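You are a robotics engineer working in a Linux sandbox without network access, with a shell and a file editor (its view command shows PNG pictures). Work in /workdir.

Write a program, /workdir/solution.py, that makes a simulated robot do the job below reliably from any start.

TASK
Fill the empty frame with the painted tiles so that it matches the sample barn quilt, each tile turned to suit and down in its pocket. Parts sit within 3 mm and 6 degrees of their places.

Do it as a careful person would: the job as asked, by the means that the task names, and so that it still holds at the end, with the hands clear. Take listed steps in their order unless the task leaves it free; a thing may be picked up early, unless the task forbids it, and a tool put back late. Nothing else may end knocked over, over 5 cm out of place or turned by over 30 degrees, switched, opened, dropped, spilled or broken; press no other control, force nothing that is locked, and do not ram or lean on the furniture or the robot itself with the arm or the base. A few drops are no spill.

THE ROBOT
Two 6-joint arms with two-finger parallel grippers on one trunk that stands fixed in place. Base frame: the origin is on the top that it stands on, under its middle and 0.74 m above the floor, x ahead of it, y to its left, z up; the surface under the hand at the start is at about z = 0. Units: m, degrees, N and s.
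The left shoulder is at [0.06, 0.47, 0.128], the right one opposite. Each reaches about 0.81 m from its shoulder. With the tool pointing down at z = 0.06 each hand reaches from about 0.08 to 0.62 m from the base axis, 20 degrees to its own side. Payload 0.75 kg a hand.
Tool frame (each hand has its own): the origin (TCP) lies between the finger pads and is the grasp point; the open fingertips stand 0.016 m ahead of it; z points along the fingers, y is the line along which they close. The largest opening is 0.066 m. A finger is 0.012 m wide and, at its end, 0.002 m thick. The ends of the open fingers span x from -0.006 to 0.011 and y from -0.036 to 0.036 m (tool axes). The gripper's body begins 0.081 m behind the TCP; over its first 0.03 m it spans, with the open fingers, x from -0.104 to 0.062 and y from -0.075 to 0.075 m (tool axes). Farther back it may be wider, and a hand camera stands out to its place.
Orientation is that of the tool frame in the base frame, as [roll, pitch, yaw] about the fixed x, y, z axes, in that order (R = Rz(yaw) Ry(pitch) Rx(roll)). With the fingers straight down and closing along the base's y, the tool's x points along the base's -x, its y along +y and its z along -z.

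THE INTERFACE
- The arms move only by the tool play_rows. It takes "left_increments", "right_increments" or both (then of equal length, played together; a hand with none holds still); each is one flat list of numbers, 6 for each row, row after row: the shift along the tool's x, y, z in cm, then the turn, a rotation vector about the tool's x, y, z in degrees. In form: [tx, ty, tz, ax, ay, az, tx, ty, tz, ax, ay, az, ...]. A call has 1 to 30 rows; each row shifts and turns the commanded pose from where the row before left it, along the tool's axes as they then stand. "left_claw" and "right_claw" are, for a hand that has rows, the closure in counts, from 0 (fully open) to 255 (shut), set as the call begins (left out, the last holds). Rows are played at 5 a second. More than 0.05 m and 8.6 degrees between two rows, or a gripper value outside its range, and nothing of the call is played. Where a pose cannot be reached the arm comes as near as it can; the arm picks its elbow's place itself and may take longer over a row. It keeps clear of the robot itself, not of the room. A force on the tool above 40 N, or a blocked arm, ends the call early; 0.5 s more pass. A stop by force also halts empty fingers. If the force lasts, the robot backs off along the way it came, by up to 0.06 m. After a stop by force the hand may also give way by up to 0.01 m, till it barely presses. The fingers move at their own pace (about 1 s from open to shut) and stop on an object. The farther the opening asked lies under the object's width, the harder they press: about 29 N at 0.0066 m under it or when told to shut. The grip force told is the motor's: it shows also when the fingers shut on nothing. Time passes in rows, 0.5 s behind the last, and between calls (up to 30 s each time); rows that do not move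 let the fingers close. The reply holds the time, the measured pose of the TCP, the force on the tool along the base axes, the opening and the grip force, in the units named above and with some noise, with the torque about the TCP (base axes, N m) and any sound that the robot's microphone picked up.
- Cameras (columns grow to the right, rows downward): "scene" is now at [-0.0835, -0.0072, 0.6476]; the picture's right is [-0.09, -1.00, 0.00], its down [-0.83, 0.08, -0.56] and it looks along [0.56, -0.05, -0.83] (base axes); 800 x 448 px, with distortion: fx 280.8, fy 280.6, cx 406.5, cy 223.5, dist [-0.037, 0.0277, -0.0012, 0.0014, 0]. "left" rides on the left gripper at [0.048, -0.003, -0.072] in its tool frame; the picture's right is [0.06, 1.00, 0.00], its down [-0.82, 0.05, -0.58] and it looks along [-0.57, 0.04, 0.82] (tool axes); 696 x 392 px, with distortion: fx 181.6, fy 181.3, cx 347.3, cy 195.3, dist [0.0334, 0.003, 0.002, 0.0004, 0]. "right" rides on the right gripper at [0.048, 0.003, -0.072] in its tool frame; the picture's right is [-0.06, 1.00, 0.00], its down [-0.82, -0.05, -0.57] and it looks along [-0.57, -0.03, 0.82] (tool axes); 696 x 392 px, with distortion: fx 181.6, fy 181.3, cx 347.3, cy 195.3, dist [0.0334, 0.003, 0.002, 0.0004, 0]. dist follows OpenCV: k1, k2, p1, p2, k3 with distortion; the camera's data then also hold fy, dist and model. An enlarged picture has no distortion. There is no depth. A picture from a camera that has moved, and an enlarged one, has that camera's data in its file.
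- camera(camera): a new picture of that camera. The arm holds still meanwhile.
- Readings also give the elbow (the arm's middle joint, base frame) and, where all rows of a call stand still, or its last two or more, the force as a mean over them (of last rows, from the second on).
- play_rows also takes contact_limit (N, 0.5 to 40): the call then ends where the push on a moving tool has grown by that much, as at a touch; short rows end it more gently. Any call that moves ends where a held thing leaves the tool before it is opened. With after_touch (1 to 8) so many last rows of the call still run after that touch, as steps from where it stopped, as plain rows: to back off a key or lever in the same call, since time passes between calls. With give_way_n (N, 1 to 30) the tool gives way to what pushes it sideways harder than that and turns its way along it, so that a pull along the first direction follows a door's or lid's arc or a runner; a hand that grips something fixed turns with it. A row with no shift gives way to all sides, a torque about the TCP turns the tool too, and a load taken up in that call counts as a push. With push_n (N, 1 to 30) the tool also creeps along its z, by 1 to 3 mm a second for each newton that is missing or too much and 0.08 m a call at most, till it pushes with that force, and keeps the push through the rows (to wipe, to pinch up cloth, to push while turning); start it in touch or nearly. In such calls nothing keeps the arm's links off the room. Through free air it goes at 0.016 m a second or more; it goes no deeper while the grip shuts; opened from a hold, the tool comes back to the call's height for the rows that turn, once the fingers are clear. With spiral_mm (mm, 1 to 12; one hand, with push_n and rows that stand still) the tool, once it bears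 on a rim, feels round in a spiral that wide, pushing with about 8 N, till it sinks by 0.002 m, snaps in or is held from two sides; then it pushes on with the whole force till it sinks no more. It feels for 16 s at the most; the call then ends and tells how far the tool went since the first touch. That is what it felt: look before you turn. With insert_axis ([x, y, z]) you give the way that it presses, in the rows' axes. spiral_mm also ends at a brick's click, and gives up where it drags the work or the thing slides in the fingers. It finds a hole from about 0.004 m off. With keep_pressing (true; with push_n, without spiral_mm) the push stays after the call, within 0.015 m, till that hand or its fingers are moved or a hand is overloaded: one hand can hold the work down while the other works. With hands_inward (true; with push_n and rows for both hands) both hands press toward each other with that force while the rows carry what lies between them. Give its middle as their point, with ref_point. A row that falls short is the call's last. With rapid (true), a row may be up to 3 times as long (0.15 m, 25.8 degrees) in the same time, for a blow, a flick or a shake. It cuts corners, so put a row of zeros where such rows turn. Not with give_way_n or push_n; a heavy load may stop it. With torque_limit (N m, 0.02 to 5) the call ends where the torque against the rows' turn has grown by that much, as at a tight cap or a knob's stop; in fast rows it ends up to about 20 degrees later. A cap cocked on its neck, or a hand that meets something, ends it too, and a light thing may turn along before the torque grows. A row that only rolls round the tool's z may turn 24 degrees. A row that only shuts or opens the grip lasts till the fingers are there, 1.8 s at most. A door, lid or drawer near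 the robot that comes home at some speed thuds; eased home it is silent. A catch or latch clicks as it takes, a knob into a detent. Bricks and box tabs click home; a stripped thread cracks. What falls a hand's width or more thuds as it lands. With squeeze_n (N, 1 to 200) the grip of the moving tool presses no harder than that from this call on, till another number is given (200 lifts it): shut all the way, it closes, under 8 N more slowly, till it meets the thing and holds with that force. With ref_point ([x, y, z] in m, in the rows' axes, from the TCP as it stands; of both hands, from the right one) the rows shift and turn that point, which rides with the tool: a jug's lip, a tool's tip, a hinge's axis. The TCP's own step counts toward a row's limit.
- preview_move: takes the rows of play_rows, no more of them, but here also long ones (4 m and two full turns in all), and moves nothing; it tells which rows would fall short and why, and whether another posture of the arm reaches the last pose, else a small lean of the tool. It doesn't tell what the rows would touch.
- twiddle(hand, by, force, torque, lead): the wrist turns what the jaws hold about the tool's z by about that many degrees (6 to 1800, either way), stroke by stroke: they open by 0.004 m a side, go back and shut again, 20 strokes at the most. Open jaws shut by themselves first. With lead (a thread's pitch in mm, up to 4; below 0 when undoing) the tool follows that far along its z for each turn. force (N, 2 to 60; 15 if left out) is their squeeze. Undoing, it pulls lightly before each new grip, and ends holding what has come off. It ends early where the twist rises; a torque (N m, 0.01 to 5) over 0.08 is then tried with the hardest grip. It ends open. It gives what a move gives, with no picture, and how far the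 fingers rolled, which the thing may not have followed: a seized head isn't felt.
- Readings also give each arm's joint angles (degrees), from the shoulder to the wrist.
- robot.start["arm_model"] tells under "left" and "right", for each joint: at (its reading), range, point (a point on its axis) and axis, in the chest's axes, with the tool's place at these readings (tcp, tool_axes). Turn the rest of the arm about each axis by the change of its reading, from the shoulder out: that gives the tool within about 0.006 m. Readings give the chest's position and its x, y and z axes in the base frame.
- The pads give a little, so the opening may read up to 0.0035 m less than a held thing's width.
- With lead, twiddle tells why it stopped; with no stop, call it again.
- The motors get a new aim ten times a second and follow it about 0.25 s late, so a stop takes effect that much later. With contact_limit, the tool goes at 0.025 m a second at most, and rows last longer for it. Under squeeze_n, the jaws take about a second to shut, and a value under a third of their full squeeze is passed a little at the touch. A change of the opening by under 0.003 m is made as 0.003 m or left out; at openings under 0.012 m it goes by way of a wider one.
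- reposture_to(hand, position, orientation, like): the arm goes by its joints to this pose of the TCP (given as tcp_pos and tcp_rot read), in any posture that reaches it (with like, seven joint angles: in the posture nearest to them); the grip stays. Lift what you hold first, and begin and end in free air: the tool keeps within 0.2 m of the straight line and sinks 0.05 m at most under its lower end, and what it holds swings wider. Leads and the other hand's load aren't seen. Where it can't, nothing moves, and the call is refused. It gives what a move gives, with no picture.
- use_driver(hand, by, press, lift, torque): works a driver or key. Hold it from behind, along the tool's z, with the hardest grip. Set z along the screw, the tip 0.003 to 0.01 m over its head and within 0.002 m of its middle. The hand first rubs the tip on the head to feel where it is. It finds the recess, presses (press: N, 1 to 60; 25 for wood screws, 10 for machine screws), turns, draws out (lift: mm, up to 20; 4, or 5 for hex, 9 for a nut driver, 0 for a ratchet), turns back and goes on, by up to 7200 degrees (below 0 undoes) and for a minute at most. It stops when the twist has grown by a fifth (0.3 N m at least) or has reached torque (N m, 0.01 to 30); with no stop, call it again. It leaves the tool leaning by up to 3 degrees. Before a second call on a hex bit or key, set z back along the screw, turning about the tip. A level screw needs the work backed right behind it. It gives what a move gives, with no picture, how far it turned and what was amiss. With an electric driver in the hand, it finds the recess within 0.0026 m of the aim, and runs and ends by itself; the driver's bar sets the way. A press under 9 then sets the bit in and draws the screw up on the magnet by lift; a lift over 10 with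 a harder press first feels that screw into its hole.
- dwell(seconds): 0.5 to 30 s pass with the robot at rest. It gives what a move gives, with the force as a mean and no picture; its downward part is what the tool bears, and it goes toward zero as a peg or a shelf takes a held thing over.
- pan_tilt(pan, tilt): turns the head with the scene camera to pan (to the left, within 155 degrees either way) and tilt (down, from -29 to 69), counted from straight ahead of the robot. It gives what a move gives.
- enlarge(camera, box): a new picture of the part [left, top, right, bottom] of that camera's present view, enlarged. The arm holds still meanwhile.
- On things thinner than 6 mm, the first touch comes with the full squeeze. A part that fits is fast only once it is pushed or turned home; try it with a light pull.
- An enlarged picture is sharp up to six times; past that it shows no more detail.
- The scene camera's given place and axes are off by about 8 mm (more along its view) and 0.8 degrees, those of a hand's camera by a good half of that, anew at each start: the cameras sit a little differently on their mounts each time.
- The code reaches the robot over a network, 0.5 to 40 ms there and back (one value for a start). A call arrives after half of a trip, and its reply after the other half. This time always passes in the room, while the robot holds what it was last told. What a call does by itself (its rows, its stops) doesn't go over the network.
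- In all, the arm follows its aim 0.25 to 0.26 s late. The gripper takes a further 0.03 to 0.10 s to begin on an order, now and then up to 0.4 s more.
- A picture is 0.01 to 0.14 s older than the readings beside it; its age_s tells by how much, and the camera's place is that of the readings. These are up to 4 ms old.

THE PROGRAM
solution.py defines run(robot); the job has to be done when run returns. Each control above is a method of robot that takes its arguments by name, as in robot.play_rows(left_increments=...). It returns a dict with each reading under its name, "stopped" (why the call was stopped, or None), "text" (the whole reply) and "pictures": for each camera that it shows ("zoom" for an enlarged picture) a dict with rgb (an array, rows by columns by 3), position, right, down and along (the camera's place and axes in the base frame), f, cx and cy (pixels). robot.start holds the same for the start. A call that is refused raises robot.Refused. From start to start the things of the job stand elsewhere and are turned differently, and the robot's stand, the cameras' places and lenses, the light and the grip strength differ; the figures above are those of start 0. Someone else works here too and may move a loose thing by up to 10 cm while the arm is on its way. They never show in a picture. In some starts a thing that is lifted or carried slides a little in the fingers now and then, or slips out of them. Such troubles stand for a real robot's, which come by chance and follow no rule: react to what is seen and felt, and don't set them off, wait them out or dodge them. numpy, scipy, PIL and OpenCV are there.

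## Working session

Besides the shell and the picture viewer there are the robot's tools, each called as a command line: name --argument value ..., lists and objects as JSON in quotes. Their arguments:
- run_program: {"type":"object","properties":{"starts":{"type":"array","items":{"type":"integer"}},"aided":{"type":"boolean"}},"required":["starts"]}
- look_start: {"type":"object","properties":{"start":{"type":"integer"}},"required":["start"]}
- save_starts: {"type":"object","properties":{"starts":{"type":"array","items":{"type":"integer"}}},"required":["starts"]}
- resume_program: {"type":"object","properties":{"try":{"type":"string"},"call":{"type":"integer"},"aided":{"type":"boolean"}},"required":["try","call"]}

Start 0 reads:
time_s: 0.0
left_tcp_pos: [0.313, 0.1631, 0.2687]
left_tcp_rot: [179.4, -0.6, 179.7]
left_contact_force: [0.0, 0.3, -0.7]
left_torque: [-0.02, -0.01, 0.02]
left_finger_gap: 0.0661
left_finger_force: 0.0
left_joint angles: [50.5, 9.0, 0.0, 70.8, 0.1, 101.1, 50.2]
left_elbow: [0.1271, 0.3879, 0.415]
right_tcp_pos: [0.329, -0.1264, 0.2196]
right_tcp_rot: [-179.2, -0.5, -179.8]
right_contact_force: [-0.4, -0.7, -0.5]
right_torque: [-0.02, 0.0, -0.02]
right_finger_gap: 0.0661
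right_finger_force: 0.1
right_joint angles: [52.0, 16.1, 0.0, 70.2, 0.0, 94.7, 51.7]
right_elbow: [0.1462, -0.3599, 0.3998]
chest position: [-0.0001, 0.0, 0.1281]
chest axes: [[1.0, 0.0, 0.0], [0.0, 1.0, 0.0], [0.0, 0.0, 1.0]]
head pan, tilt: [-5.4, 56.1]
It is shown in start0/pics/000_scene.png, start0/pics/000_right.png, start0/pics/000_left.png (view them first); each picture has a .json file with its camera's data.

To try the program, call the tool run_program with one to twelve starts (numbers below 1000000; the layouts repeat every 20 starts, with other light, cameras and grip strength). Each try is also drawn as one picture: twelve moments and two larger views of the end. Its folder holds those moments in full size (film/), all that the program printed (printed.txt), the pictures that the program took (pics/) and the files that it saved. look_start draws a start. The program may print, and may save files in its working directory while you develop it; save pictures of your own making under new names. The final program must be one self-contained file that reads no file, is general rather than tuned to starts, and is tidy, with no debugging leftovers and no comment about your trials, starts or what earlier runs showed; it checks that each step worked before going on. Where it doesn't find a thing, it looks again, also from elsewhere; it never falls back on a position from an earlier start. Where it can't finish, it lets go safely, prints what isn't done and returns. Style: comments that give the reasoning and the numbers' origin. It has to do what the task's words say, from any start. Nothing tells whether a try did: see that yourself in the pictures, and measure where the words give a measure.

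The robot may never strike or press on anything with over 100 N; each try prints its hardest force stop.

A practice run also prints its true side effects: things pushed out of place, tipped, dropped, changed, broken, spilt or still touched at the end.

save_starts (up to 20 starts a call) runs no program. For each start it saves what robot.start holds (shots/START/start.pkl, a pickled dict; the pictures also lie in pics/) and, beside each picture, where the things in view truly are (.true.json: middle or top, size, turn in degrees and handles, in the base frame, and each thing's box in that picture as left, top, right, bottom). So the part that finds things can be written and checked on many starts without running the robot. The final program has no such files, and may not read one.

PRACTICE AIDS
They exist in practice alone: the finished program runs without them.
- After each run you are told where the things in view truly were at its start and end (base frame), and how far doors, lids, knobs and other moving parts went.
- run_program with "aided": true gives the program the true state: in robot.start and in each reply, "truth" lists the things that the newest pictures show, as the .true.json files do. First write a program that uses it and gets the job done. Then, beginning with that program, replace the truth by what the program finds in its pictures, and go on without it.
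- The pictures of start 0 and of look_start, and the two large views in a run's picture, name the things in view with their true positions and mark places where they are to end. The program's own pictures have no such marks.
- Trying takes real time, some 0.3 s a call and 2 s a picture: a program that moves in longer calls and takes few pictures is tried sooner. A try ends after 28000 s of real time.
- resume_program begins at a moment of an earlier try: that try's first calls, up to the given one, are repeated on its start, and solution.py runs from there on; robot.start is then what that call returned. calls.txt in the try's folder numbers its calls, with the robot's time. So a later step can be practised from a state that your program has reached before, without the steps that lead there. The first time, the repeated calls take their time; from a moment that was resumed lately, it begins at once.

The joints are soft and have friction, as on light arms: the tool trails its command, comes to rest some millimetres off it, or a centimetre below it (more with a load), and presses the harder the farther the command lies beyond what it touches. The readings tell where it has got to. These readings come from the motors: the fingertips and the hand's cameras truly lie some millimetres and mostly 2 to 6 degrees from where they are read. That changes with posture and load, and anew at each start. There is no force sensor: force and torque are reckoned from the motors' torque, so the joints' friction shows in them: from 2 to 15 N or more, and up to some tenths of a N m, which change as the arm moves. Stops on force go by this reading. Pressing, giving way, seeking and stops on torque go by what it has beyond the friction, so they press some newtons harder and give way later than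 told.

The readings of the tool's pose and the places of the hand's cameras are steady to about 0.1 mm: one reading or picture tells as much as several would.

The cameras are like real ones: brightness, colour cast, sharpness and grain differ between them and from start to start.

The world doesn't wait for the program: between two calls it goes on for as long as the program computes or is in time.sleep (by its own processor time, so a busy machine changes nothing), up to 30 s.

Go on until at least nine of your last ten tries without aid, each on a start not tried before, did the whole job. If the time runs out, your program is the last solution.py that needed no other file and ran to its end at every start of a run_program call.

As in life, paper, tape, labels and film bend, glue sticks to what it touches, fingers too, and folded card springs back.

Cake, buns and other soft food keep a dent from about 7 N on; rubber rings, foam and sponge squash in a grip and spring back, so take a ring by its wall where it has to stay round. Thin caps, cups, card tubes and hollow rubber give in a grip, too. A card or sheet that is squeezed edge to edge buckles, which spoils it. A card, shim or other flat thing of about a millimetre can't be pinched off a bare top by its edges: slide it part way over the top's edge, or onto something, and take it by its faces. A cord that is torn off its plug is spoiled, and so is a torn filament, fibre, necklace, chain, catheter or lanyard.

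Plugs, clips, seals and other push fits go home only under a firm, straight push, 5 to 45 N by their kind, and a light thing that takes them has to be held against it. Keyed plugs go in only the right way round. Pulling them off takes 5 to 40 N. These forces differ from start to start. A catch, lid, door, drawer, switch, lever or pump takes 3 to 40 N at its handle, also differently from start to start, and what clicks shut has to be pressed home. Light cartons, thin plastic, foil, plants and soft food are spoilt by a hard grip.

```bash
cd /workdir; ls -laR . | head -50; cat start0/pics/*.json; nproc; free -g; python3 -c "import cv2, scipy, numpy; print(cv2.__version__, scipy.__version__, numpy.__version__)"
```

```text
.:
total 16
drwxr-xr-x  4 agent agent 4096 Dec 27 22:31 .
drwxr-xr-x 22 root  root  4096 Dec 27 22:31 ..
drwxr-xr-x  2 agent agent 4096 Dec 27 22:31 pics
drwxr-xr-x  3 agent agent 4096 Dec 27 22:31 start0

./pics:
total 8
drwxr-xr-x 2 agent agent 4096 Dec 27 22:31 .
drwxr-xr-x 4 agent agent 4096 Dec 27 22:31 ..

./start0:
total 12
drwxr-xr-x 3 agent agent 4096 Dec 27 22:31 .
drwxr-xr-x 4 agent agent 4096 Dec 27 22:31 ..
drwxr-xr-x 2 agent agent 4096 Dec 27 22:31 pics

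./start0/pics:
total 1248
drwxr-xr-x 2 agent agent   4096 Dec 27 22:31 .
drwxr-xr-x 3 agent agent   4096 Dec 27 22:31 ..
-rw-r--r-- 1 agent agent    271 Jan  1  1970 000_left.json
-rw-r--r-- 1 agent agent 438082 Jan  1  1970 000_left.png
-rw-r--r-- 1 agent agent    276 Jan  1  1970 000_right.json
-rw-r--r-- 1 agent agent 342566 Jan  1  1970 000_right.png
-rw-r--r-- 1 agent agent    278 Jan  1  1970 000_scene.json
-rw-r--r-- 1 agent agent 472671 Jan  1  1970 000_scene.png
{"position": [0.2668, 0.1598, 0.3411], "right": [-0.0541, 0.9984, 0.013], "down": [0.8231, 0.0372, 0.5668], "along": [0.5655, 0.0414, -0.8238], "f": 181.6, "cx": 347.3, "cy": 195.3, "fy": 181.3, "dist": [0.0334, 0.003, 0.002, 0.0004, 0], "model": "radial", "age_s": 0.03}{"position": [0.2828, -0.1231, 0.2915], "right": [0.0567, 0.9983, -0.0126], "down": [0.8223, -0.0395, 0.5676], "along": [0.5662, -0.0425, -0.8232], "f": 181.6, "cx": 347.3, "cy": 195.3, "fy": 181.3, "dist": [0.0334, 0.003, 0.002, 0.0004, 0], "model": "radial", "age_s": 0.056}{"position": [-0.0835, -0.0072, 0.6476], "right": [-0.0941, -0.9956, 0.0], "down": [-0.8262, 0.0781, -0.558], "along": [0.5555, -0.0525, -0.8299], "f": 280.8, "cx": 406.5, "cy": 223.5, "fy": 280.6, "dist": [-0.037, 0.0277, -0.0012, 0.0014, 0], "model": "radial", "age_s": 0.022}2
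               total        used        free      shared  buff/cache   available
Mem:               3           0           3           0           0           3
Swap:              0           0           0
4.12.0 1.16.1 2.3.5
```

View /workdir/start0/pics/000_scene.png

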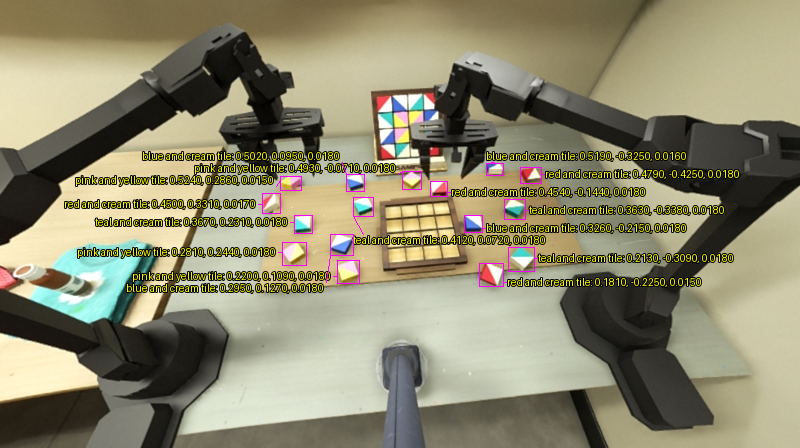

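View /workdir/start0/pics/000_right.png

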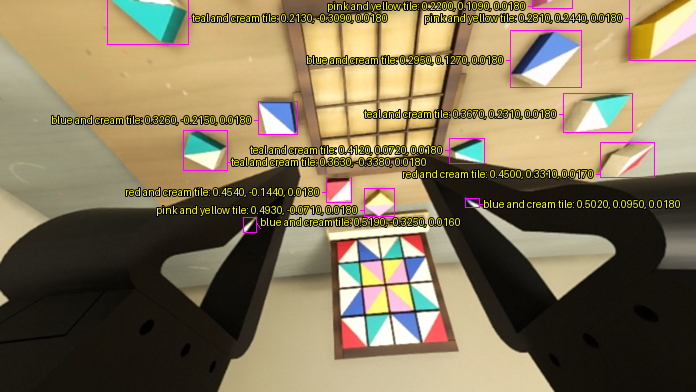

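View /workdir/start0/pics/000_left.png

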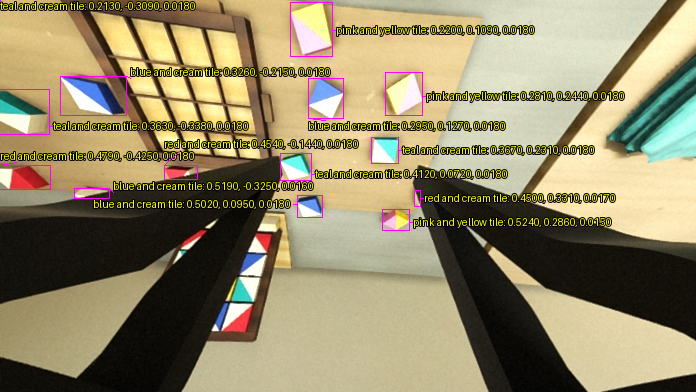

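save_starts --starts '[0,1,2,3,4,5,6,7,8,9,10,11,12,13,14,15,16,17,18,19]'

```text
shots/0: start.pkl, pics/000_scene.true.json, pics/000_right.true.json, pics/000_left.true.json
shots/1: start.pkl, pics/000_scene.true.json, pics/000_right.true.json, pics/000_left.true.json
shots/2: start.pkl, pics/000_scene.true.json, pics/000_right.true.json, pics/000_left.true.json
shots/3: start.pkl, pics/000_scene.true.json, pics/000_right.true.json, pics/000_left.true.json
shots/4: start.pkl, pics/000_scene.true.json, pics/000_right.true.json, pics/000_left.true.json
shots/5: start.pkl, pics/000_scene.true.json, pics/000_right.true.json, pics/000_left.true.json
shots/6: start.pkl, pics/000_scene.true.json, pics/000_right.true.json, pics/000_left.true.json
shots/7: start.pkl, pics/000_scene.true.json, pics/000_right.true.json, pics/000_left.true.json
shots/8: start.pkl, pics/000_scene.true.json, pics/000_right.true.json, pics/000_left.true.json
shots/9: start.pkl, pics/000_scene.true.json, pics/000_right.true.json, pics/000_left.true.json
shots/10: start.pkl, pics/000_scene.true.json, pics/000_right.true.json, pics/000_left.true.json
shots/11: start.pkl, pics/000_scene.true.json, pics/000_right.true.json, pics/000_left.true.json
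shots/12: start.pkl, pics/000_scene.true.json, pics/000_right.true.json, pics/000_left.true.json
shots/13: start.pkl, pics/000_scene.true.json, pics/000_right.true.json, pics/000_left.true.json
shots/14: start.pkl, pics/000_scene.true.json, pics/000_right.true.json, pics/000_left.true.json
shots/15: start.pkl, pics/000_scene.true.json, pics/000_right.true.json, pics/000_left.true.json
shots/16: start.pkl, pics/000_scene.true.json, pics/000_right.true.json, pics/000_left.true.json
shots/17: start.pkl, pics/000_scene.true.json, pics/000_right.true.json, pics/000_left.true.json
shots/18: start.pkl, pics/000_scene.true.json, pics/000_right.true.json, pics/000_left.true.json
shots/19: start.pkl, pics/000_scene.true.json, pics/000_right.true.json, pics/000_left.true.json
```

look_start --start 1

```text
time_s: 0.0
left_tcp_pos: [0.3574, 0.2148, 0.2206]
left_tcp_rot: [179.5, -0.7, 179.8]
left_contact_force: [-0.3, -0.4, 0.2]
left_torque: [0.02, 0.0, 0.04]
left_finger_gap: 0.066
left_finger_force: 0.1
left_joint angles: [40.6, 6.8, 0.0, 82.9, 0.1, 91.2, 40.4]
left_elbow: [0.132, 0.4079, 0.4189]
right_tcp_pos: [0.3231, -0.1429, 0.2483]
right_tcp_rot: [-179.3, -0.5, -179.8]
right_contact_force: [0.0, 0.2, -0.4]
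right_torque: [0.06, 0.01, -0.03]
right_finger_gap: 0.066
right_finger_force: 0.1
right_joint angles: [51.2, 13.0, 0.0, 69.1, 0.0, 98.7, 50.9]
right_elbow: [0.1389, -0.372, 0.4072]
chest position: [0.0001, -0.0002, 0.1279]
chest axes: [[1.0, -0.0002, 0.0], [0.0002, 1.0, 0.0], [0.0, 0.0, 1.0]]
head pan, tilt: [-5.9, 48.2]
pictures: runs/002_start1/pics/000_scene.png, runs/002_start1/pics/000_right.png, runs/002_start1/pics/000_left.png
```

```bash
cd /workdir; ls -R shots/0 runs; cat shots/0/pics/000_scene.true.json; python3 -c "
import pickle
d=pickle.load(open('shots/0/start.pkl','rb'))
for k,v in d.items():
    if k=='pictures':
        for c,p in v.items(): print(c,{a:(b if a!='rgb' else b.shape) for a,b in p.items()})
    else: print(k,v)
"
```

```text
runs:
002_start1

runs/002_start1:
pics

runs/002_start1/pics:
000_left.json
000_left.png
000_right.json
000_right.png
000_scene.json
000_scene.png

shots/0:
pics
start.pkl

shots/0/pics:
000_left.json
000_left.png
000_left.true.json
000_right.json
000_right.png
000_right.true.json
000_scene.json
000_scene.png
000_scene.true.json
{"time_s": 0.0, "things": [{"name": "pink and yellow tile", "centre": [0.281, 0.244, 0.018], "size": [0.04, 0.04, 0.018], "yaw": -145.0, "tilt": 0, "foot_top_z": [0.009, 0.027], "box": [282, 242, 306, 265]}, {"name": "pink and yellow tile", "centre": [0.524, 0.286, 0.015], "size": [0.04, 0.04, 0.018], "yaw": 60.0, "tilt": 14, "foot_top_z": [0.0, 0.031], "box": [280, 176, 301, 190]}, {"name": "pink and yellow tile", "centre": [0.493, -0.071, 0.018], "size": [0.04, 0.04, 0.018], "yaw": 133.0, "tilt": 0, "foot_top_z": [0.009, 0.027], "box": [402, 171, 421, 189]}, {"name": "pink and yellow tile", "centre": [0.22, 0.109, 0.018], "size": [0.04, 0.04, 0.018], "yaw": 107.0, "tilt": 0, "foot_top_z":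 [0.009, 0.027], "box": [337, 260, 359, 283]}, {"name": "teal and cream tile", "centre": [0.367, 0.231, 0.018], "size": [0.04, 0.04, 0.018], "yaw": -87.0, "tilt": 0, "foot_top_z": [0.009, 0.027], "box": [294, 215, 312, 233]}, {"name": "teal and cream tile", "centre": [0.412, 0.072, 0.018], "size": [0.04, 0.04, 0.018], "yaw": -69.0, "tilt": 0, "foot_top_z": [0.009, 0.027], "box": [353, 197, 373, 216]}, {"name": "teal and cream tile", "centre": [0.213, -0.309, 0.018], "size": [0.04, 0.04, 0.018], "yaw": 128.0, "tilt": 0, "foot_top_z": [0.009, 0.027], "box": [508, 247, 534, 271]}, {"name": "teal and cream tile", "centre": [0.363, -0.338, 0.018], "size": [0.04, 0.04, 0.018], "yaw": -42.0, "tilt": 0, "foot_top_z": [0.009, 0.027], "box": [504, 199, 525, 219]}, {"name": "blue and cream tile", "centre": [0.519, -0.325, 0.016], "size": [0.04, 0.04, 0.018], "yaw": 172.0, "tilt": 21, "foot_top_z": [0.0, 0.032], "box": [486, 163, 503, 175]}, {"name": "blue and cream tile", "centre": [0.502, 0.095, 0.018], "size": [0.04, 0.04, 0.018], "yaw": -73.0, "tilt": 0, "foot_top_z": [0.009, 0.027], "box": [346, 174, 364, 191]}, {"name": "blue and cream tile", "centre": [0.326, -0.215, 0.018], "size": [0.04, 0.04, 0.018], "yaw": -95.0, "tilt": 0, "foot_top_z": [0.009, 0.027], "box": [464, 215, 482, 232]}, {"name": "blue and cream tile", "centre": [0.295, 0.127, 0.018], "size": [0.04, 0.04, 0.018], "yaw": -24.0, "tilt": 0, "foot_top_z": [0.009, 0.027], "box": [330, 234, 353, 255]}, {"name": "red and cream tile", "centre": [0.45, 0.331, 0.017], "size": [0.04, 0.04, 0.018], "yaw": -163.0, "tilt": 19, "foot_top_z": [0.0, 0.033], "box": [262, 193, 280, 213]}, {"name": "red and cream tile", "centre": [0.479, -0.425, 0.018], "size": [0.04, 0.04, 0.018], "yaw": -176.0, "tilt": 0, "foot_top_z": [0.009,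 0.027], "box": [520, 167, 541, 183]}, {"name": "red and cream tile", "centre": [0.181, -0.225, 0.015], "size": [0.04, 0.04, 0.018], "yaw": -119.0, "tilt": 15, "foot_top_z": [0.0, 0.031], "box": [479, 263, 503, 286]}, {"name": "red and cream tile", "centre": [0.454, -0.144, 0.018], "size": [0.04, 0.04, 0.018], "yaw": 0.0, "tilt": 0, "foot_top_z": [0.009, 0.027], "box": [430, 181, 447, 196]}]}stopped None
text time_s: 0.0
left_tcp_pos: [0.313, 0.1631, 0.2687]
left_tcp_rot: [179.4, -0.6, 179.7]
left_contact_force: [0.0, 0.3, -0.7]
left_torque: [-0.02, -0.01, 0.02]
left_finger_gap: 0.0661
left_finger_force: 0.0
left_joint angles: [50.5, 9.0, 0.0, 70.8, 0.1, 101.1, 50.2]
left_elbow: [0.1271, 0.3879, 0.415]
right_tcp_pos: [0.329, -0.1264, 0.2196]
right_tcp_rot: [-179.2, -0.5, -179.8]
right_contact_force: [-0.4, -0.7, -0.5]
right_torque: [-0.02, 0.0, -0.02]
right_finger_gap: 0.0661
right_finger_force: 0.1
right_joint angles: [52.0, 16.1, 0.0, 70.2, 0.0, 94.7, 51.7]
right_elbow: [0.1462, -0.3599, 0.3998]
chest position: [-0.0001, 0.0, 0.1281]
chest axes: [[1.0, 0.0, 0.0], [0.0, 1.0, 0.0], [0.0, 0.0, 1.0]]
head pan, tilt: [-5.4, 56.1]
time_s 0.0
left_tcp_pos [0.313, 0.1631, 0.2687]
left_tcp_rot [179.4, -0.6, 179.7]
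left_contact_force [0.0, 0.3, -0.7]
left_torque [-0.02, -0.01, 0.02]
left_finger_gap 0.0661
left_finger_force 0.0
left_joint angles [50.5, 9.0, 0.0, 70.8, 0.1, 101.1, 50.2]
left_elbow [0.1271, 0.3879, 0.415]
right_tcp_pos [0.329, -0.1264, 0.2196]
right_tcp_rot [-179.2, -0.5, -179.8]
right_contact_force [-0.4, -0.7, -0.5]
right_torque [-0.02, 0.0, -0.02]
right_finger_gap 0.0661
right_finger_force 0.1
right_joint angles [52.0, 16.1, 0.0, 70.2, 0.0, 94.7, 51.7]
right_elbow [0.1462, -0.3599, 0.3998]
chest position [-0.0001, 0.0, 0.1281]
chest axes [[1.0, 0.0, 0.0], [0.0, 1.0, 0.0], [0.0, 0.0, 1.0]]
head pan, tilt [-5.4, 56.1]
scene {'position': array([-0.0835, -0.0072,  0.6476]), 'right': array([-0.0941, -0.9956,  0.    ]), 'down': array([-0.8262,  0.0781, -0.558 ]), 'along': array([ 0.5555, -0.0525, -0.8299]), 'f': 280.8, 'cx': 406.5, 'cy': 223.5, 'fy': 280.6, 'dist': array([-0.037 ,  0.0277, -0.0012,  0.0014,  0.    ]), 'model': 'radial', 'age_s': 0.022, 'rgb': (448, 800, 3)}
right {'position': array([ 0.2828, -0.1231,  0.2915]), 'right': array([ 0.0567,  0.9983, -0.0126]), 'down': array([ 0.8223, -0.0395,  0.5676]), 'along': array([ 0.5662, -0.0425, -0.8232]), 'f': 181.6, 'cx': 347.3, 'cy': 195.3, 'fy': 181.3, 'dist': array([0.0334, 0.003 , 0.002 , 0.0004, 0.    ]), 'model': 'radial', 'age_s': 0.056, 'rgb': (392, 696, 3)}
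left {'position': array([0.2668, 0.1598, 0.3411]), 'right': array([-0.0541,  0.9984,  0.013 ]), 'down': array([0.8231, 0.0372, 0.5668]), 'along': array([ 0.5655,  0.0414, -0.8238]), 'f': 181.6, 'cx': 347.3, 'cy': 195.3, 'fy': 181.3, 'dist': array([0.0334, 0.003 , 0.002 , 0.0004, 0.    ]), 'model': 'radial', 'age_s': 0.03, 'rgb': (392, 696, 3)}
arm_model {'left': {'at': [50.48, 8.99, 0.0, 70.76, 0.08, 101.14, 50.16], 'range': [[-175.0, 175.0], [-104.0, 70.0], [0.0, 0.0], [2.0, 178.0], [-175.0, 175.0], [-105.0, 126.0], [-175.0, 175.0]], 'point': [[0.06, 0.47, -0.048], [0.06, 0.47, 0.0], [0.06, 0.47, 0.0], [0.1273, 0.3885, 0.287], [0.2525, 0.2366, 0.3226], [0.3151, 0.1607, 0.3404], [0.314, 0.1619, 0.2357]], 'axis': [[0.0, 0.0, -1.0], [0.7714, 0.6364, 0.0], [0.0, 0.0, 0.0], [0.7714, 0.6364, 0.0], [-0.6262, 0.7591, -0.1779], [0.7716, 0.6362, -0.0014], [0.011, -0.0112, 0.9999]], 'slides': [False, False, False, False, False, False, False], 'tcp': [0.313, 0.163, 0.1407], 'tool_axes': [[-0.9999, 0.005, 0.0103], [0.0051, 0.9999, 0.0111], [-0.0102, 0.0112, -0.9999]]}, 'right': {'at': [51.97, 16.06, 0.0, 70.21, -0.04, 94.67, 51.72], 'range': [[-175.0, 175.0], [-104.0, 70.0], [0.0, 0.0], [2.0, 178.0], [-175.0, 175.0], [-105.0, 126.0], [-175.0, 175.0]], 'point': [[0.06, -0.47, -0.048], [0.06, -0.47, 0.0], [0.06, -0.47, 0.0], [0.1464, -0.3596, 0.2719], [0.2693, -0.2024, 0.2849], [0.3308, -0.1237, 0.2914], [0.3298, -0.1251, 0.1867]], 'axis': [[0.0, 0.0, 1.0], [-0.7877, 0.6161, 0.0], [0.0, 0.0, 0.0], [-0.7877, 0.6161, 0.0], [0.6148, 0.786, 0.0651], [-0.7877, 0.6161, -0.0006], [-0.0096, -0.0133, -0.9999]], 'slides': [False, False, False, False, False, False, False], 'tcp': [0.329, -0.1264, 0.0917], 'tool_axes': [[-1.0, -0.0035, 0.0088], [-0.0036, 0.9999, -0.0132], [-0.0088, -0.0133, -0.9999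]]}}
```

View /workdir/runs/002_start1/pics/000_scene.png

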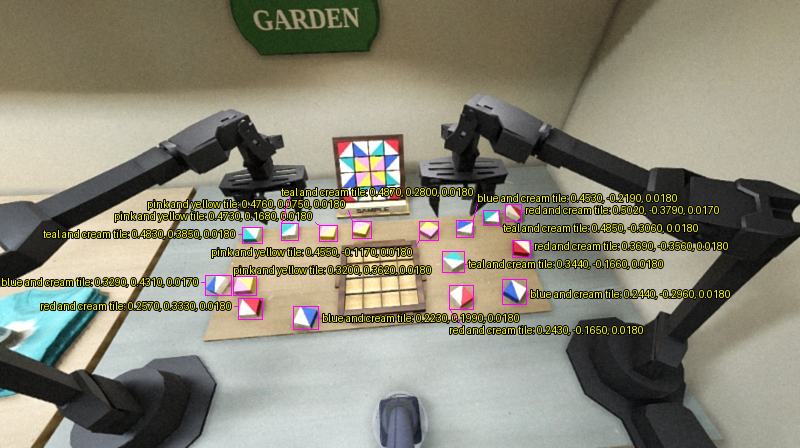

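```bash
cd /workdir; mkdir -p tmp; cat > tmp/mont.py <<'E'
import cv2, numpy as np, json
for g in range(5):
    ims=[]
    for s in range(g*4,g*4+4):
        im=cv2.imread(f'shots/{s}/pics/000_scene.png')
        c=im[50:370,170:630]
        c=cv2.resize(c,None,fx=2,fy=2,interpolation=cv2.INTER_CUBIC)
        cv2.putText(c,str(s),(10,30),0,1,(0,0,255),2)
        ims.append(c)
    cv2.imwrite(f'tmp/m{g}.png',np.vstack([np.hstack(ims[:2]),np.hstack(ims[2:])]))
for s in range(20):
    t=json.load(open(f'shots/{s}/pics/000_scene.true.json'))['things']
    from collections import Counter
    C=np.array([x['centre'] for x in t])
    print(s,len(t),dict(Counter(x['name'][:-5] for x in t)),set(tuple(x['size']) for x in t),'tilts',[x['tilt'] for x in t if x['tilt']],'z',sorted(set(tuple(x['foot_top_z']) for x in t if not x['tilt'])),C.min(0),C.max(0))
E
python3 tmp/mont.py
```

```text
0 16 {'pink and yellow': 4, 'teal and cream': 4, 'blue and cream': 4, 'red and cream': 4} {(0.04, 0.04, 0.018)} tilts [14, 21, 19, 15] z [(0.009, 0.027)] [ 0.181 -0.425  0.015] [0.524 0.331 0.018]
1 16 {'pink and yellow': 4, 'teal and cream': 4, 'blue and cream': 4, 'red and cream': 4} {(0.04, 0.04, 0.018)} tilts [18, 19] z [(0.009, 0.027)] [ 0.223 -0.379  0.017] [0.502 0.431 0.018]
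2 16 {'pink and yellow': 4, 'teal and cream': 4, 'blue and cream': 4, 'red and cream': 4} {(0.04, 0.04, 0.018)} tilts [15] z [(0.009, 0.027)] [ 0.203 -0.466  0.015] [0.523 0.322 0.018]
3 16 {'pink and yellow': 4, 'teal and cream': 4, 'blue and cream': 4, 'red and cream': 4} {(0.04, 0.04, 0.018)} tilts [13, 15, 17, 20] z [(0.009, 0.027)] [ 0.177 -0.462  0.014] [0.516 0.341 0.018]
4 16 {'pink and yellow': 4, 'teal and cream': 4, 'blue and cream': 4, 'red and cream': 4} {(0.04, 0.04, 0.018)} tilts [] z [(0.009, 0.027)] [ 0.21  -0.388  0.018] [0.507 0.359 0.018]
5 16 {'pink and yellow': 4, 'teal and cream': 4, 'blue and cream': 4, 'red and cream': 4} {(0.04, 0.04, 0.018)} tilts [14, 15, 13, 20] z [(0.009, 0.027)] [ 0.177 -0.368  0.015] [0.508 0.38  0.018]
6 16 {'pink and yellow': 4, 'teal and cream': 4, 'blue and cream': 4, 'red and cream': 4} {(0.04, 0.04, 0.018)} tilts [16, 14, 19] z [(0.009, 0.027)] [ 0.187 -0.416  0.015] [0.51  0.336 0.018]
7 16 {'pink and yellow': 4, 'teal and cream': 4, 'blue and cream': 4, 'red and cream': 4} {(0.04, 0.04, 0.018)} tilts [] z [(0.009, 0.027)] [ 0.204 -0.449  0.018] [0.499 0.316 0.018]
8 16 {'pink and yellow': 4, 'teal and cream': 4, 'blue and cream': 4, 'red and cream': 4} {(0.04, 0.04, 0.018)} tilts [18, 13, 18] z [(0.009, 0.027)] [ 0.176 -0.452  0.015] [0.509 0.337 0.018]
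9 16 {'pink and yellow': 4, 'teal and cream': 4, 'blue and cream': 4, 'red and cream': 4} {(0.04, 0.04, 0.018)} tilts [17, 19] z [(0.009, 0.027)] [ 0.182 -0.44   0.015] [0.509 0.331 0.018]
10 16 {'pink and yellow': 4, 'teal and cream': 4, 'blue and cream': 4, 'red and cream': 4} {(0.04, 0.04, 0.018)} tilts [13] z [(0.009, 0.027)] [ 0.178 -0.357  0.015] [0.479 0.42  0.018]
11 16 {'pink and yellow': 4, 'teal and cream': 4, 'blue and cream': 4, 'red and cream': 4} {(0.04, 0.04, 0.018)} tilts [15] z [(0.009, 0.027)] [ 0.177 -0.436  0.014] [0.505 0.281 0.018]
12 16 {'pink and yellow': 4, 'teal and cream': 4, 'blue and cream': 4, 'red and cream': 4} {(0.04, 0.04, 0.018)} tilts [14, 24, 18] z [(0.009, 0.027)] [ 0.179 -0.431  0.015] [0.523 0.331 0.018]
13 16 {'pink and yellow': 4, 'teal and cream': 4, 'blue and cream': 4, 'red and cream': 4} {(0.04, 0.04, 0.018)} tilts [19, 13] z [(0.009, 0.027)] [ 0.178 -0.424  0.015] [0.508 0.379 0.018]
14 16 {'pink and yellow': 4, 'teal and cream': 4, 'blue and cream': 4, 'red and cream': 4} {(0.04, 0.04, 0.018)} tilts [16, 17] z [(0.009, 0.027)] [ 0.177 -0.382  0.014] [0.509 0.401 0.018]
15 16 {'pink and yellow': 4, 'teal and cream': 4, 'blue and cream': 4, 'red and cream': 4} {(0.04, 0.04, 0.018)} tilts [16, 16] z [(0.009, 0.027)] [ 0.194 -0.488  0.015] [0.525 0.323 0.018]
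16 16 {'pink and yellow': 4, 'teal and cream': 4, 'blue and cream': 4, 'red and cream': 4} {(0.04, 0.04, 0.018)} tilts [14, 16, 16, 22, 14, 13, 15] z [(0.009, 0.027)] [ 0.178 -0.438  0.015] [0.52  0.387 0.018]
17 16 {'pink and yellow': 4, 'teal and cream': 4, 'blue and cream': 4, 'red and cream': 4} {(0.04, 0.04, 0.018)} tilts [22, 16, 15, 21] z [(0.009, 0.027)] [ 0.184 -0.404  0.016] [0.52  0.334 0.018]
18 16 {'pink and yellow': 4, 'teal and cream': 4, 'blue and cream': 4, 'red and cream': 4} {(0.04, 0.04, 0.018)} tilts [19, 13] z [(0.009, 0.027)] [ 0.177 -0.371  0.015] [0.5   0.433 0.018]
19 16 {'pink and yellow': 4, 'teal and cream': 4, 'blue and cream': 4, 'red and cream': 4} {(0.04, 0.04, 0.018)} tilts [20, 23] z [(0.009, 0.027)] [ 0.185 -0.441  0.016] [0.495 0.272 0.018]
```

View /workdir/tmp/m0.png

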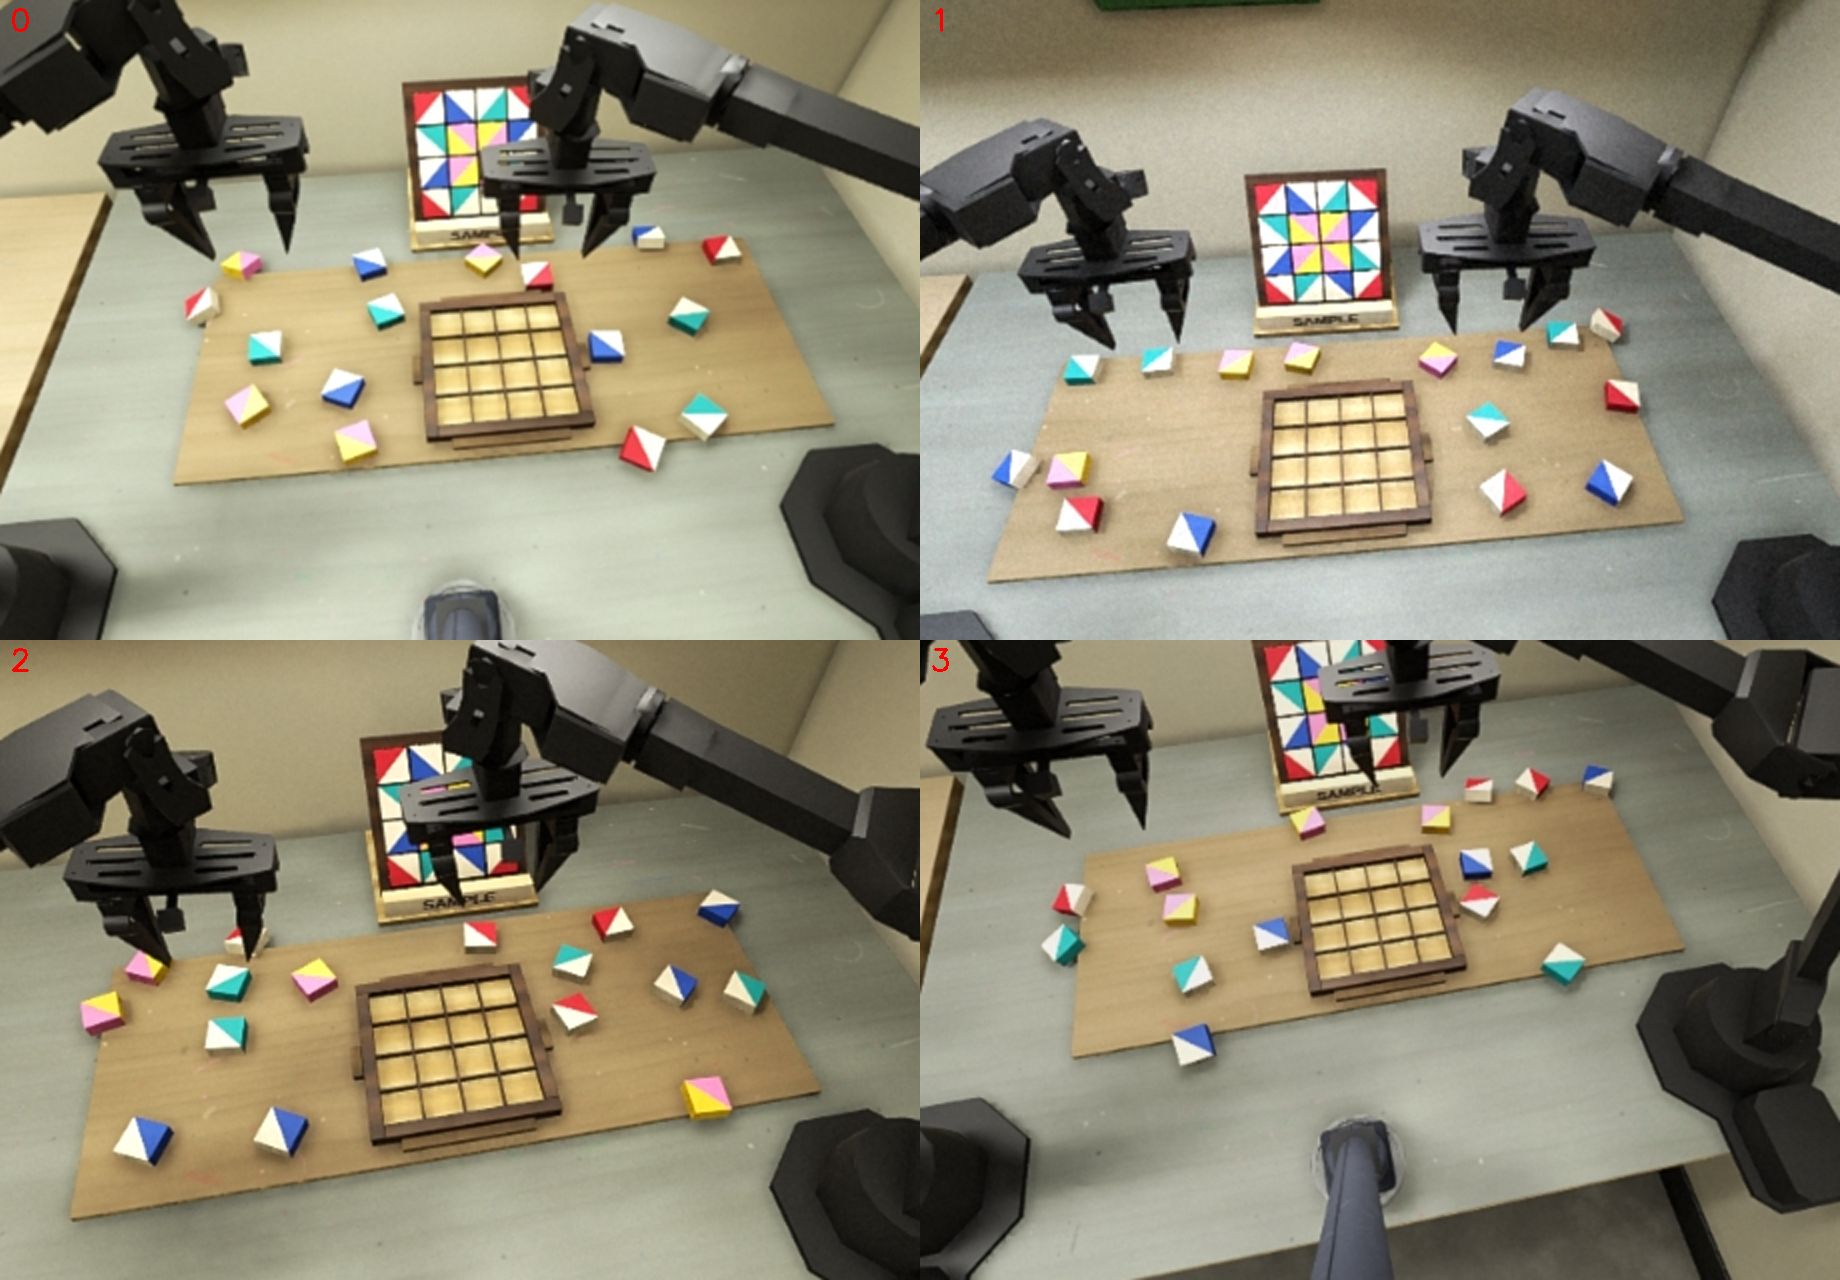

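View /workdir/tmp/m1.png

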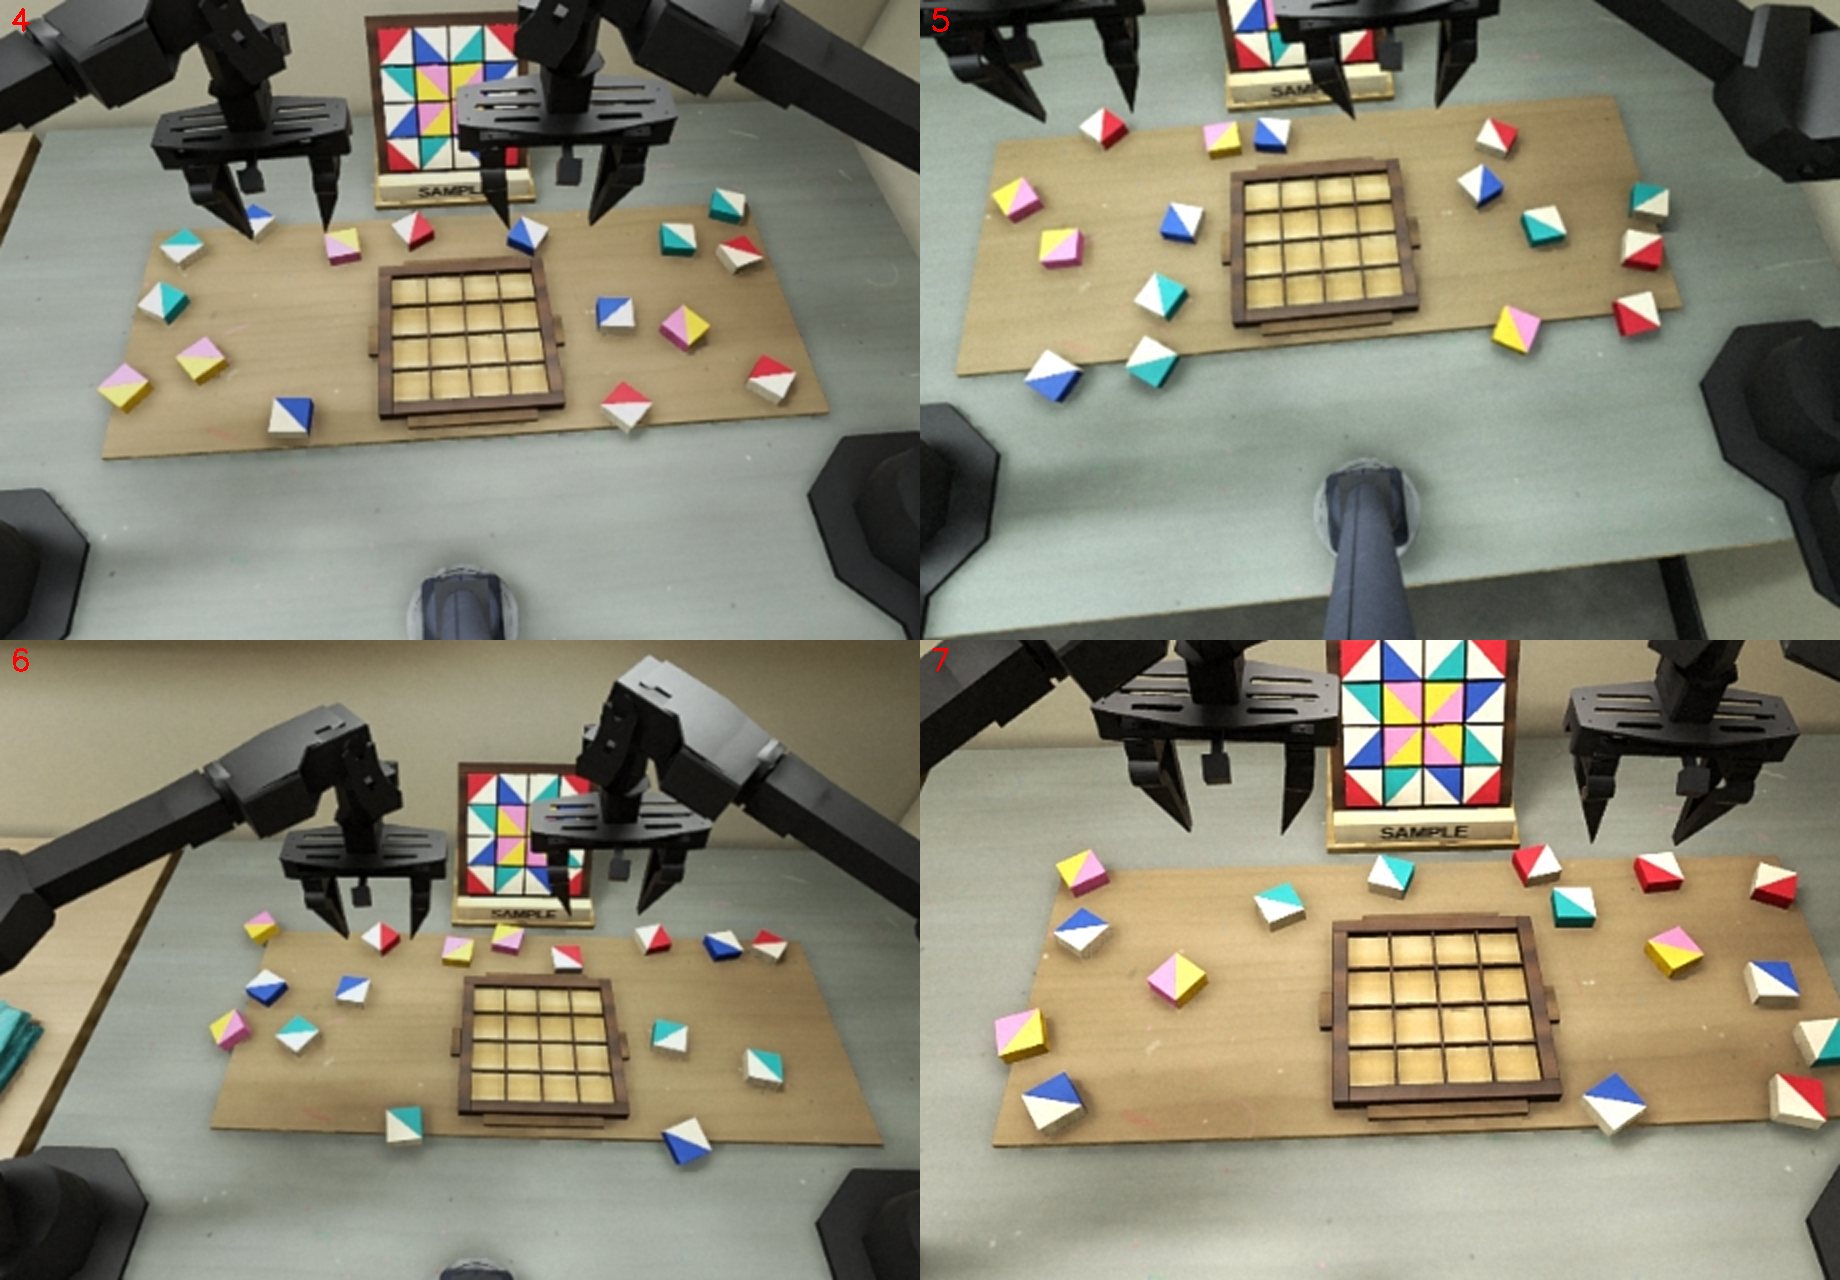

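```bash
cd /workdir; cat > solution.py <<'E'
import numpy as np, pickle
from scipy.spatial.transform import Rotation as Rot
LOG=[]
def R_of(rpy): return Rot.from_euler('xyz',rpy,degrees=True).as_matrix()
def down(yaw): return Rot.from_euler('z',yaw,degrees=True).as_matrix()@np.diag([-1.,1,-1])
class Arm:
    def __init__(s,robot,name):
        s.robot=robot; s.n=name; s.read(robot.start); s.cp=s.p.copy(); s.cR=s.R.copy()
    def read(s,r):
        s.p=np.array(r[s.n+'_tcp_pos']); s.R=R_of(r[s.n+'_tcp_rot']); s.r=r
    def go(s,p,R,step=0.03,turn=8,claw=None,hold=1,**kw):
        p=np.array(p,float)
        rv=Rot.from_matrix(s.cR.T@R).as_rotvec()
        n=int(max(1,np.ceil(np.linalg.norm(p-s.cp)/step),np.ceil(np.degrees(np.linalg.norm(rv))/turn)))
        rows=[];Rc=s.cR.copy();d=(p-s.cp)/n
        for i in range(n):
            rows+=list(Rc.T@d*100)+list(np.degrees(rv/n)); Rc=Rc@Rot.from_rotvec(rv/n).as_matrix()
        rows+=[0.]*6*hold
        a={s.n+'_increments':[float(x) for x in rows]}
        if claw is not None: a[s.n+'_claw']=claw
        r=s.robot.play_rows(**a,**kw); s.cp=p; s.cR=R; s.read(r)
        print(s.n,'t',r['time_s'],'cmd',p,'err mm',np.round((s.p-p)*1000,1),'rot',np.round(np.degrees(Rot.from_matrix(s.R@R.T).as_rotvec()),1),r['stopped'],'F',r[s.n+'_contact_force'],'J',r[s.n+'_joint angles'],list(r['pictures']))
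        return r
def run(robot):
    print(robot.start.keys()); print([a for a in dir(robot) if not a.startswith('_')])
    print(robot.start.get('truth'))
    L=Arm(robot,'left');Rr=Arm(robot,'right')
    r=L.go([0.25,0.33,0.25],down(0)); print(r['text']); print(r.keys())
    Rr.go([0.25,-0.33,0.25],down(0))
    LOG.append(robot.camera(camera='scene'))
    print(LOG[-1]['text'])
    LOG.append(robot.enlarge(camera='scene',box=[360,180,490,290]))
    print(LOG[-1]['text'])
    LOG.append(robot.enlarge(camera='scene',box=[350,70,480,185]))
    for z in (0.16,0.10,0.07):
        Rr.go([0.30,-0.07,z],down(0))
        LOG.append(robot.camera(camera='right'))
    LOG.append(robot.enlarge(camera='right',box=[230,60,460,230]))
    Rr.go([0.30,-0.07,0.07],down(0),claw=100,hold=4)
    LOG.append(robot.camera(camera='right'))
    LOG.append(robot.enlarge(camera='right',box=[230,60,460,230]))
    Rr.go([0.30,-0.07,0.07],down(0),claw=255,hold=4)
    LOG.append(robot.camera(camera='right'))
    Rr.go([0.30,-0.07,0.12],down(0),claw=0,hold=4)
    for y in (45,90,135,180,90,0,-45,-90,-135,0):
        Rr.go([0.30,-0.07,0.12],down(y))
        LOG.append(robot.camera(camera='right'))
    pickle.dump(LOG,open('log.pkl','wb'))
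E
```

```text
(no output)
```

run_program --starts '[0]' --aided true

```text
start 0: the program ran to its end; ended at 39 s after 38 calls; force stops 0; side effects: none; picture: runs/003_start0/film.png
truly, at the start (base frame, m): pink and yellow tile middle [0.281, 0.244, 0.018], turned -145.0 degrees; pink and yellow tile middle [0.524, 0.286, 0.015], turned 60.0 degrees; pink and yellow tile middle [0.493, -0.071, 0.018], turned 133.0 degrees; pink and yellow tile middle [0.22, 0.109, 0.018], turned 107.0 degrees; teal and cream tile middle [0.367, 0.231, 0.018], turned -87.0 degrees; teal and cream tile middle [0.412, 0.072, 0.018], turned -69.0 degrees; teal and cream tile middle [0.213, -0.309, 0.018], turned 128.0 degrees; teal and cream tile middle [0.363, -0.338, 0.018], turned -42.0 degrees; blue and cream tile middle [0.519, -0.325, 0.016], turned 172.0 degrees; blue and cream tile middle [0.502, 0.095, 0.018], turned -73.0 degrees; blue and cream tile middle [0.326, -0.215, 0.018], turned -95.0 degrees; blue and cream tile middle [0.295, 0.127, 0.018], turned -24.0 degrees; red and cream tile middle [0.45, 0.331, 0.017], turned -163.0 degrees; red and cream tile middle [0.479, -0.425, 0.018], turned -176.0 degrees; red and cream tile middle [0.181, -0.225, 0.015], turned -119.0 degrees; red and cream tile middle [0.454, -0.144, 0.018], turned 0.0 degrees
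truly, at the end (base frame, m): pink and yellow tile middle [0.281, 0.244, 0.018], turned -145.0 degrees; pink and yellow tile middle [0.524, 0.286, 0.015], turned 60.0 degrees; pink and yellow tile middle [0.493, -0.071, 0.018], turned 133.0 degrees; pink and yellow tile middle [0.22, 0.109, 0.018], turned 107.0 degrees; teal and cream tile middle [0.367, 0.231, 0.018], turned -87.0 degrees; teal and cream tile middle [0.412, 0.072, 0.018], turned -69.0 degrees; teal and cream tile middle [0.213, -0.309, 0.018], turned 128.0 degrees; teal and cream tile middle [0.363, -0.338, 0.018], turned -42.0 degrees; blue and cream tile middle [0.519, -0.325, 0.016], turned 172.0 degrees; blue and cream tile middle [0.502, 0.095, 0.018], turned -73.0 degrees; blue and cream tile middle [0.326, -0.215, 0.018], turned -95.0 degrees; blue and cream tile middle [0.295, 0.127, 0.018], turned -24.0 degrees; red and cream tile middle [0.45, 0.331, 0.017], turned -163.0 degrees; red and cream tile middle [0.479, -0.425, 0.018], turned -176.0 degrees; red and cream tile middle [0.181, -0.225, 0.015], turned -119.0 degrees; red and cream tile middle [0.454, -0.144, 0.018], turned 0.0 degrees

taken
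4.06 times; it has an f, cx and cy of its own
right t 7.2 cmd [ 0.3  -0.07  0.16] err mm [-0.1 -3.3  1.5] rot [ 0.3 -0.2  0. ] None F [-4.3, -7.9, -2.6] J [58.8, 21.1, 0.0, 73.7, 0.0, 84.9, 58.8] []
right t 8.3 cmd [ 0.3  -0.07  0.1 ] err mm [ 1.7 -0.8  7.2] rot [ 0.7 -0.5 -0.1] None F [0.3, 1.3, 2.3] J [58.8, 23.2, 0.0, 81.0, 0.0, 75.0, 58.8] []
right t 9.3 cmd [ 0.3  -0.07  0.07] err mm [ 1.7 -0.9  6.3] rot [ 0.7 -0.5 -0.1] None F [1.0, 0.3, 3.4] J [58.8, 24.9, 0.0, 84.4, 0.0, 69.9, 58.8] []
right t 11.4 cmd [ 0.3  -0.07  0.07] err mm [ 1.4 -1.1  5.4] rot [ 0.7 -0.3 -0.1] None F [-0.1, -2.0, 1.2] J [58.8, 25.0, 0.0, 84.4, 0.1, 69.9, 58.8] []
right t 13.6 cmd [ 0.3  -0.07  0.07] err mm [ 1.7 -1.3  4.9] rot [ 0.6 -0.5 -0.2] None F [0.4, -0.8, 2.2] J [58.8, 25.0, 0.0, 84.5, -0.1, 69.8, 59.0] []
right t 15.4 cmd [ 0.3  -0.07  0.12] err mm [ 0.1 -3.1 -9.8] rot [-1.3  0.7 -0.3] None F [0.3, 0.4, -4.9] J [58.9, 24.1, 0.0, 78.9, -0.1, 78.5, 59.1] []
right t 17.3 cmd [ 0.3  -0.07  0.12] err mm [ 0.7 -2.1 -7.6] rot [-1.1  0.6 -0.4] None F [0.0, -1.6, -3.6] J [58.9, 24.1, 0.0, 78.6, -0.1, 78.7, 14.3] []
right t 19.3 cmd [ 0.3  -0.07  0.12] err mm [ 0.3 -1.8 -7. ] rot [-1.   0.6 -0.4] None F [1.2, 1.1, -2.6] J [58.9, 24.0, 0.0, 78.5, -0.1, 78.7, -30.7] []
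right t 21.3 cmd [ 0.3  -0.07  0.12] err mm [ 0.8 -0.5 -6.5] rot [-0.7  0.4 -0.2] None F [4.6, 4.6, 0.0] J [58.9, 24.0, 0.0, 78.5, -0.1, 78.3, -75.9] []
right t 23.3 cmd [ 0.3  -0.07  0.12] err mm [ 1.2 -0.5 -6.2] rot [-0.8  0.1 -0.4] None F [3.2, 5.4, -0.4] J [59.0, 23.9, 0.0, 78.5, -0.4, 78.2, -120.6] []
right t 26.4 cmd [ 0.3  -0.07  0.12] err mm [ 0.2 -0.9 -5.9] rot [-0.8  0.3 -0. ] None F [2.7, 4.7, -0.2] J [59.0, 23.9, 0.0, 78.5, -0.1, 78.5, -31.0] []
right t 29.6 cmd [ 0.3  -0.07  0.12] err mm [ 0.7 -0.8 -5.4] rot [-0.7  0.1 -0.1] None F [2.4, 4.1, -0.5] J [59.0, 23.8, 0.0, 78.5, -0.2, 78.4, 59.1] []
right t 31.6 cmd [ 0.3  -0.07  0.12] err mm [ 0.2  0.1 -4.9] rot [-0.5  0.2  0.3] None F [1.0, 0.7, -1.8] J [59.0, 23.8, 0.0, 78.5, 0.0, 78.3, 103.7] []
right t 33.6 cmd [ 0.3  -0.07  0.12] err mm [ 0.8 -0.3 -5. ] rot [-0.6  0.1  0.2] None F [0.3, 1.4, -1.6] J [59.0, 23.7, 0.0, 78.5, -0.2, 78.2, 148.8] []
right t 35.0 cmd [ 0.3  -0.07  0.12] err mm [ 0.3 -0.1 -4.8] rot [-0.4  0.4 19.2] None F [3.0, 4.5, -0.7] J [59.0, 23.7, 0.0, 78.5, 0.1, 78.3, 174.7] []
right t 39.2 cmd [ 0.3  -0.07  0.12] err mm [ 0.9  0.  -3.8] rot [-0.2  0.4 18.4] None F [3.0, 3.7, -0.3] J [58.9, 23.6, 0.0, 78.5, 0.2, 78.2, 40.5] []
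```

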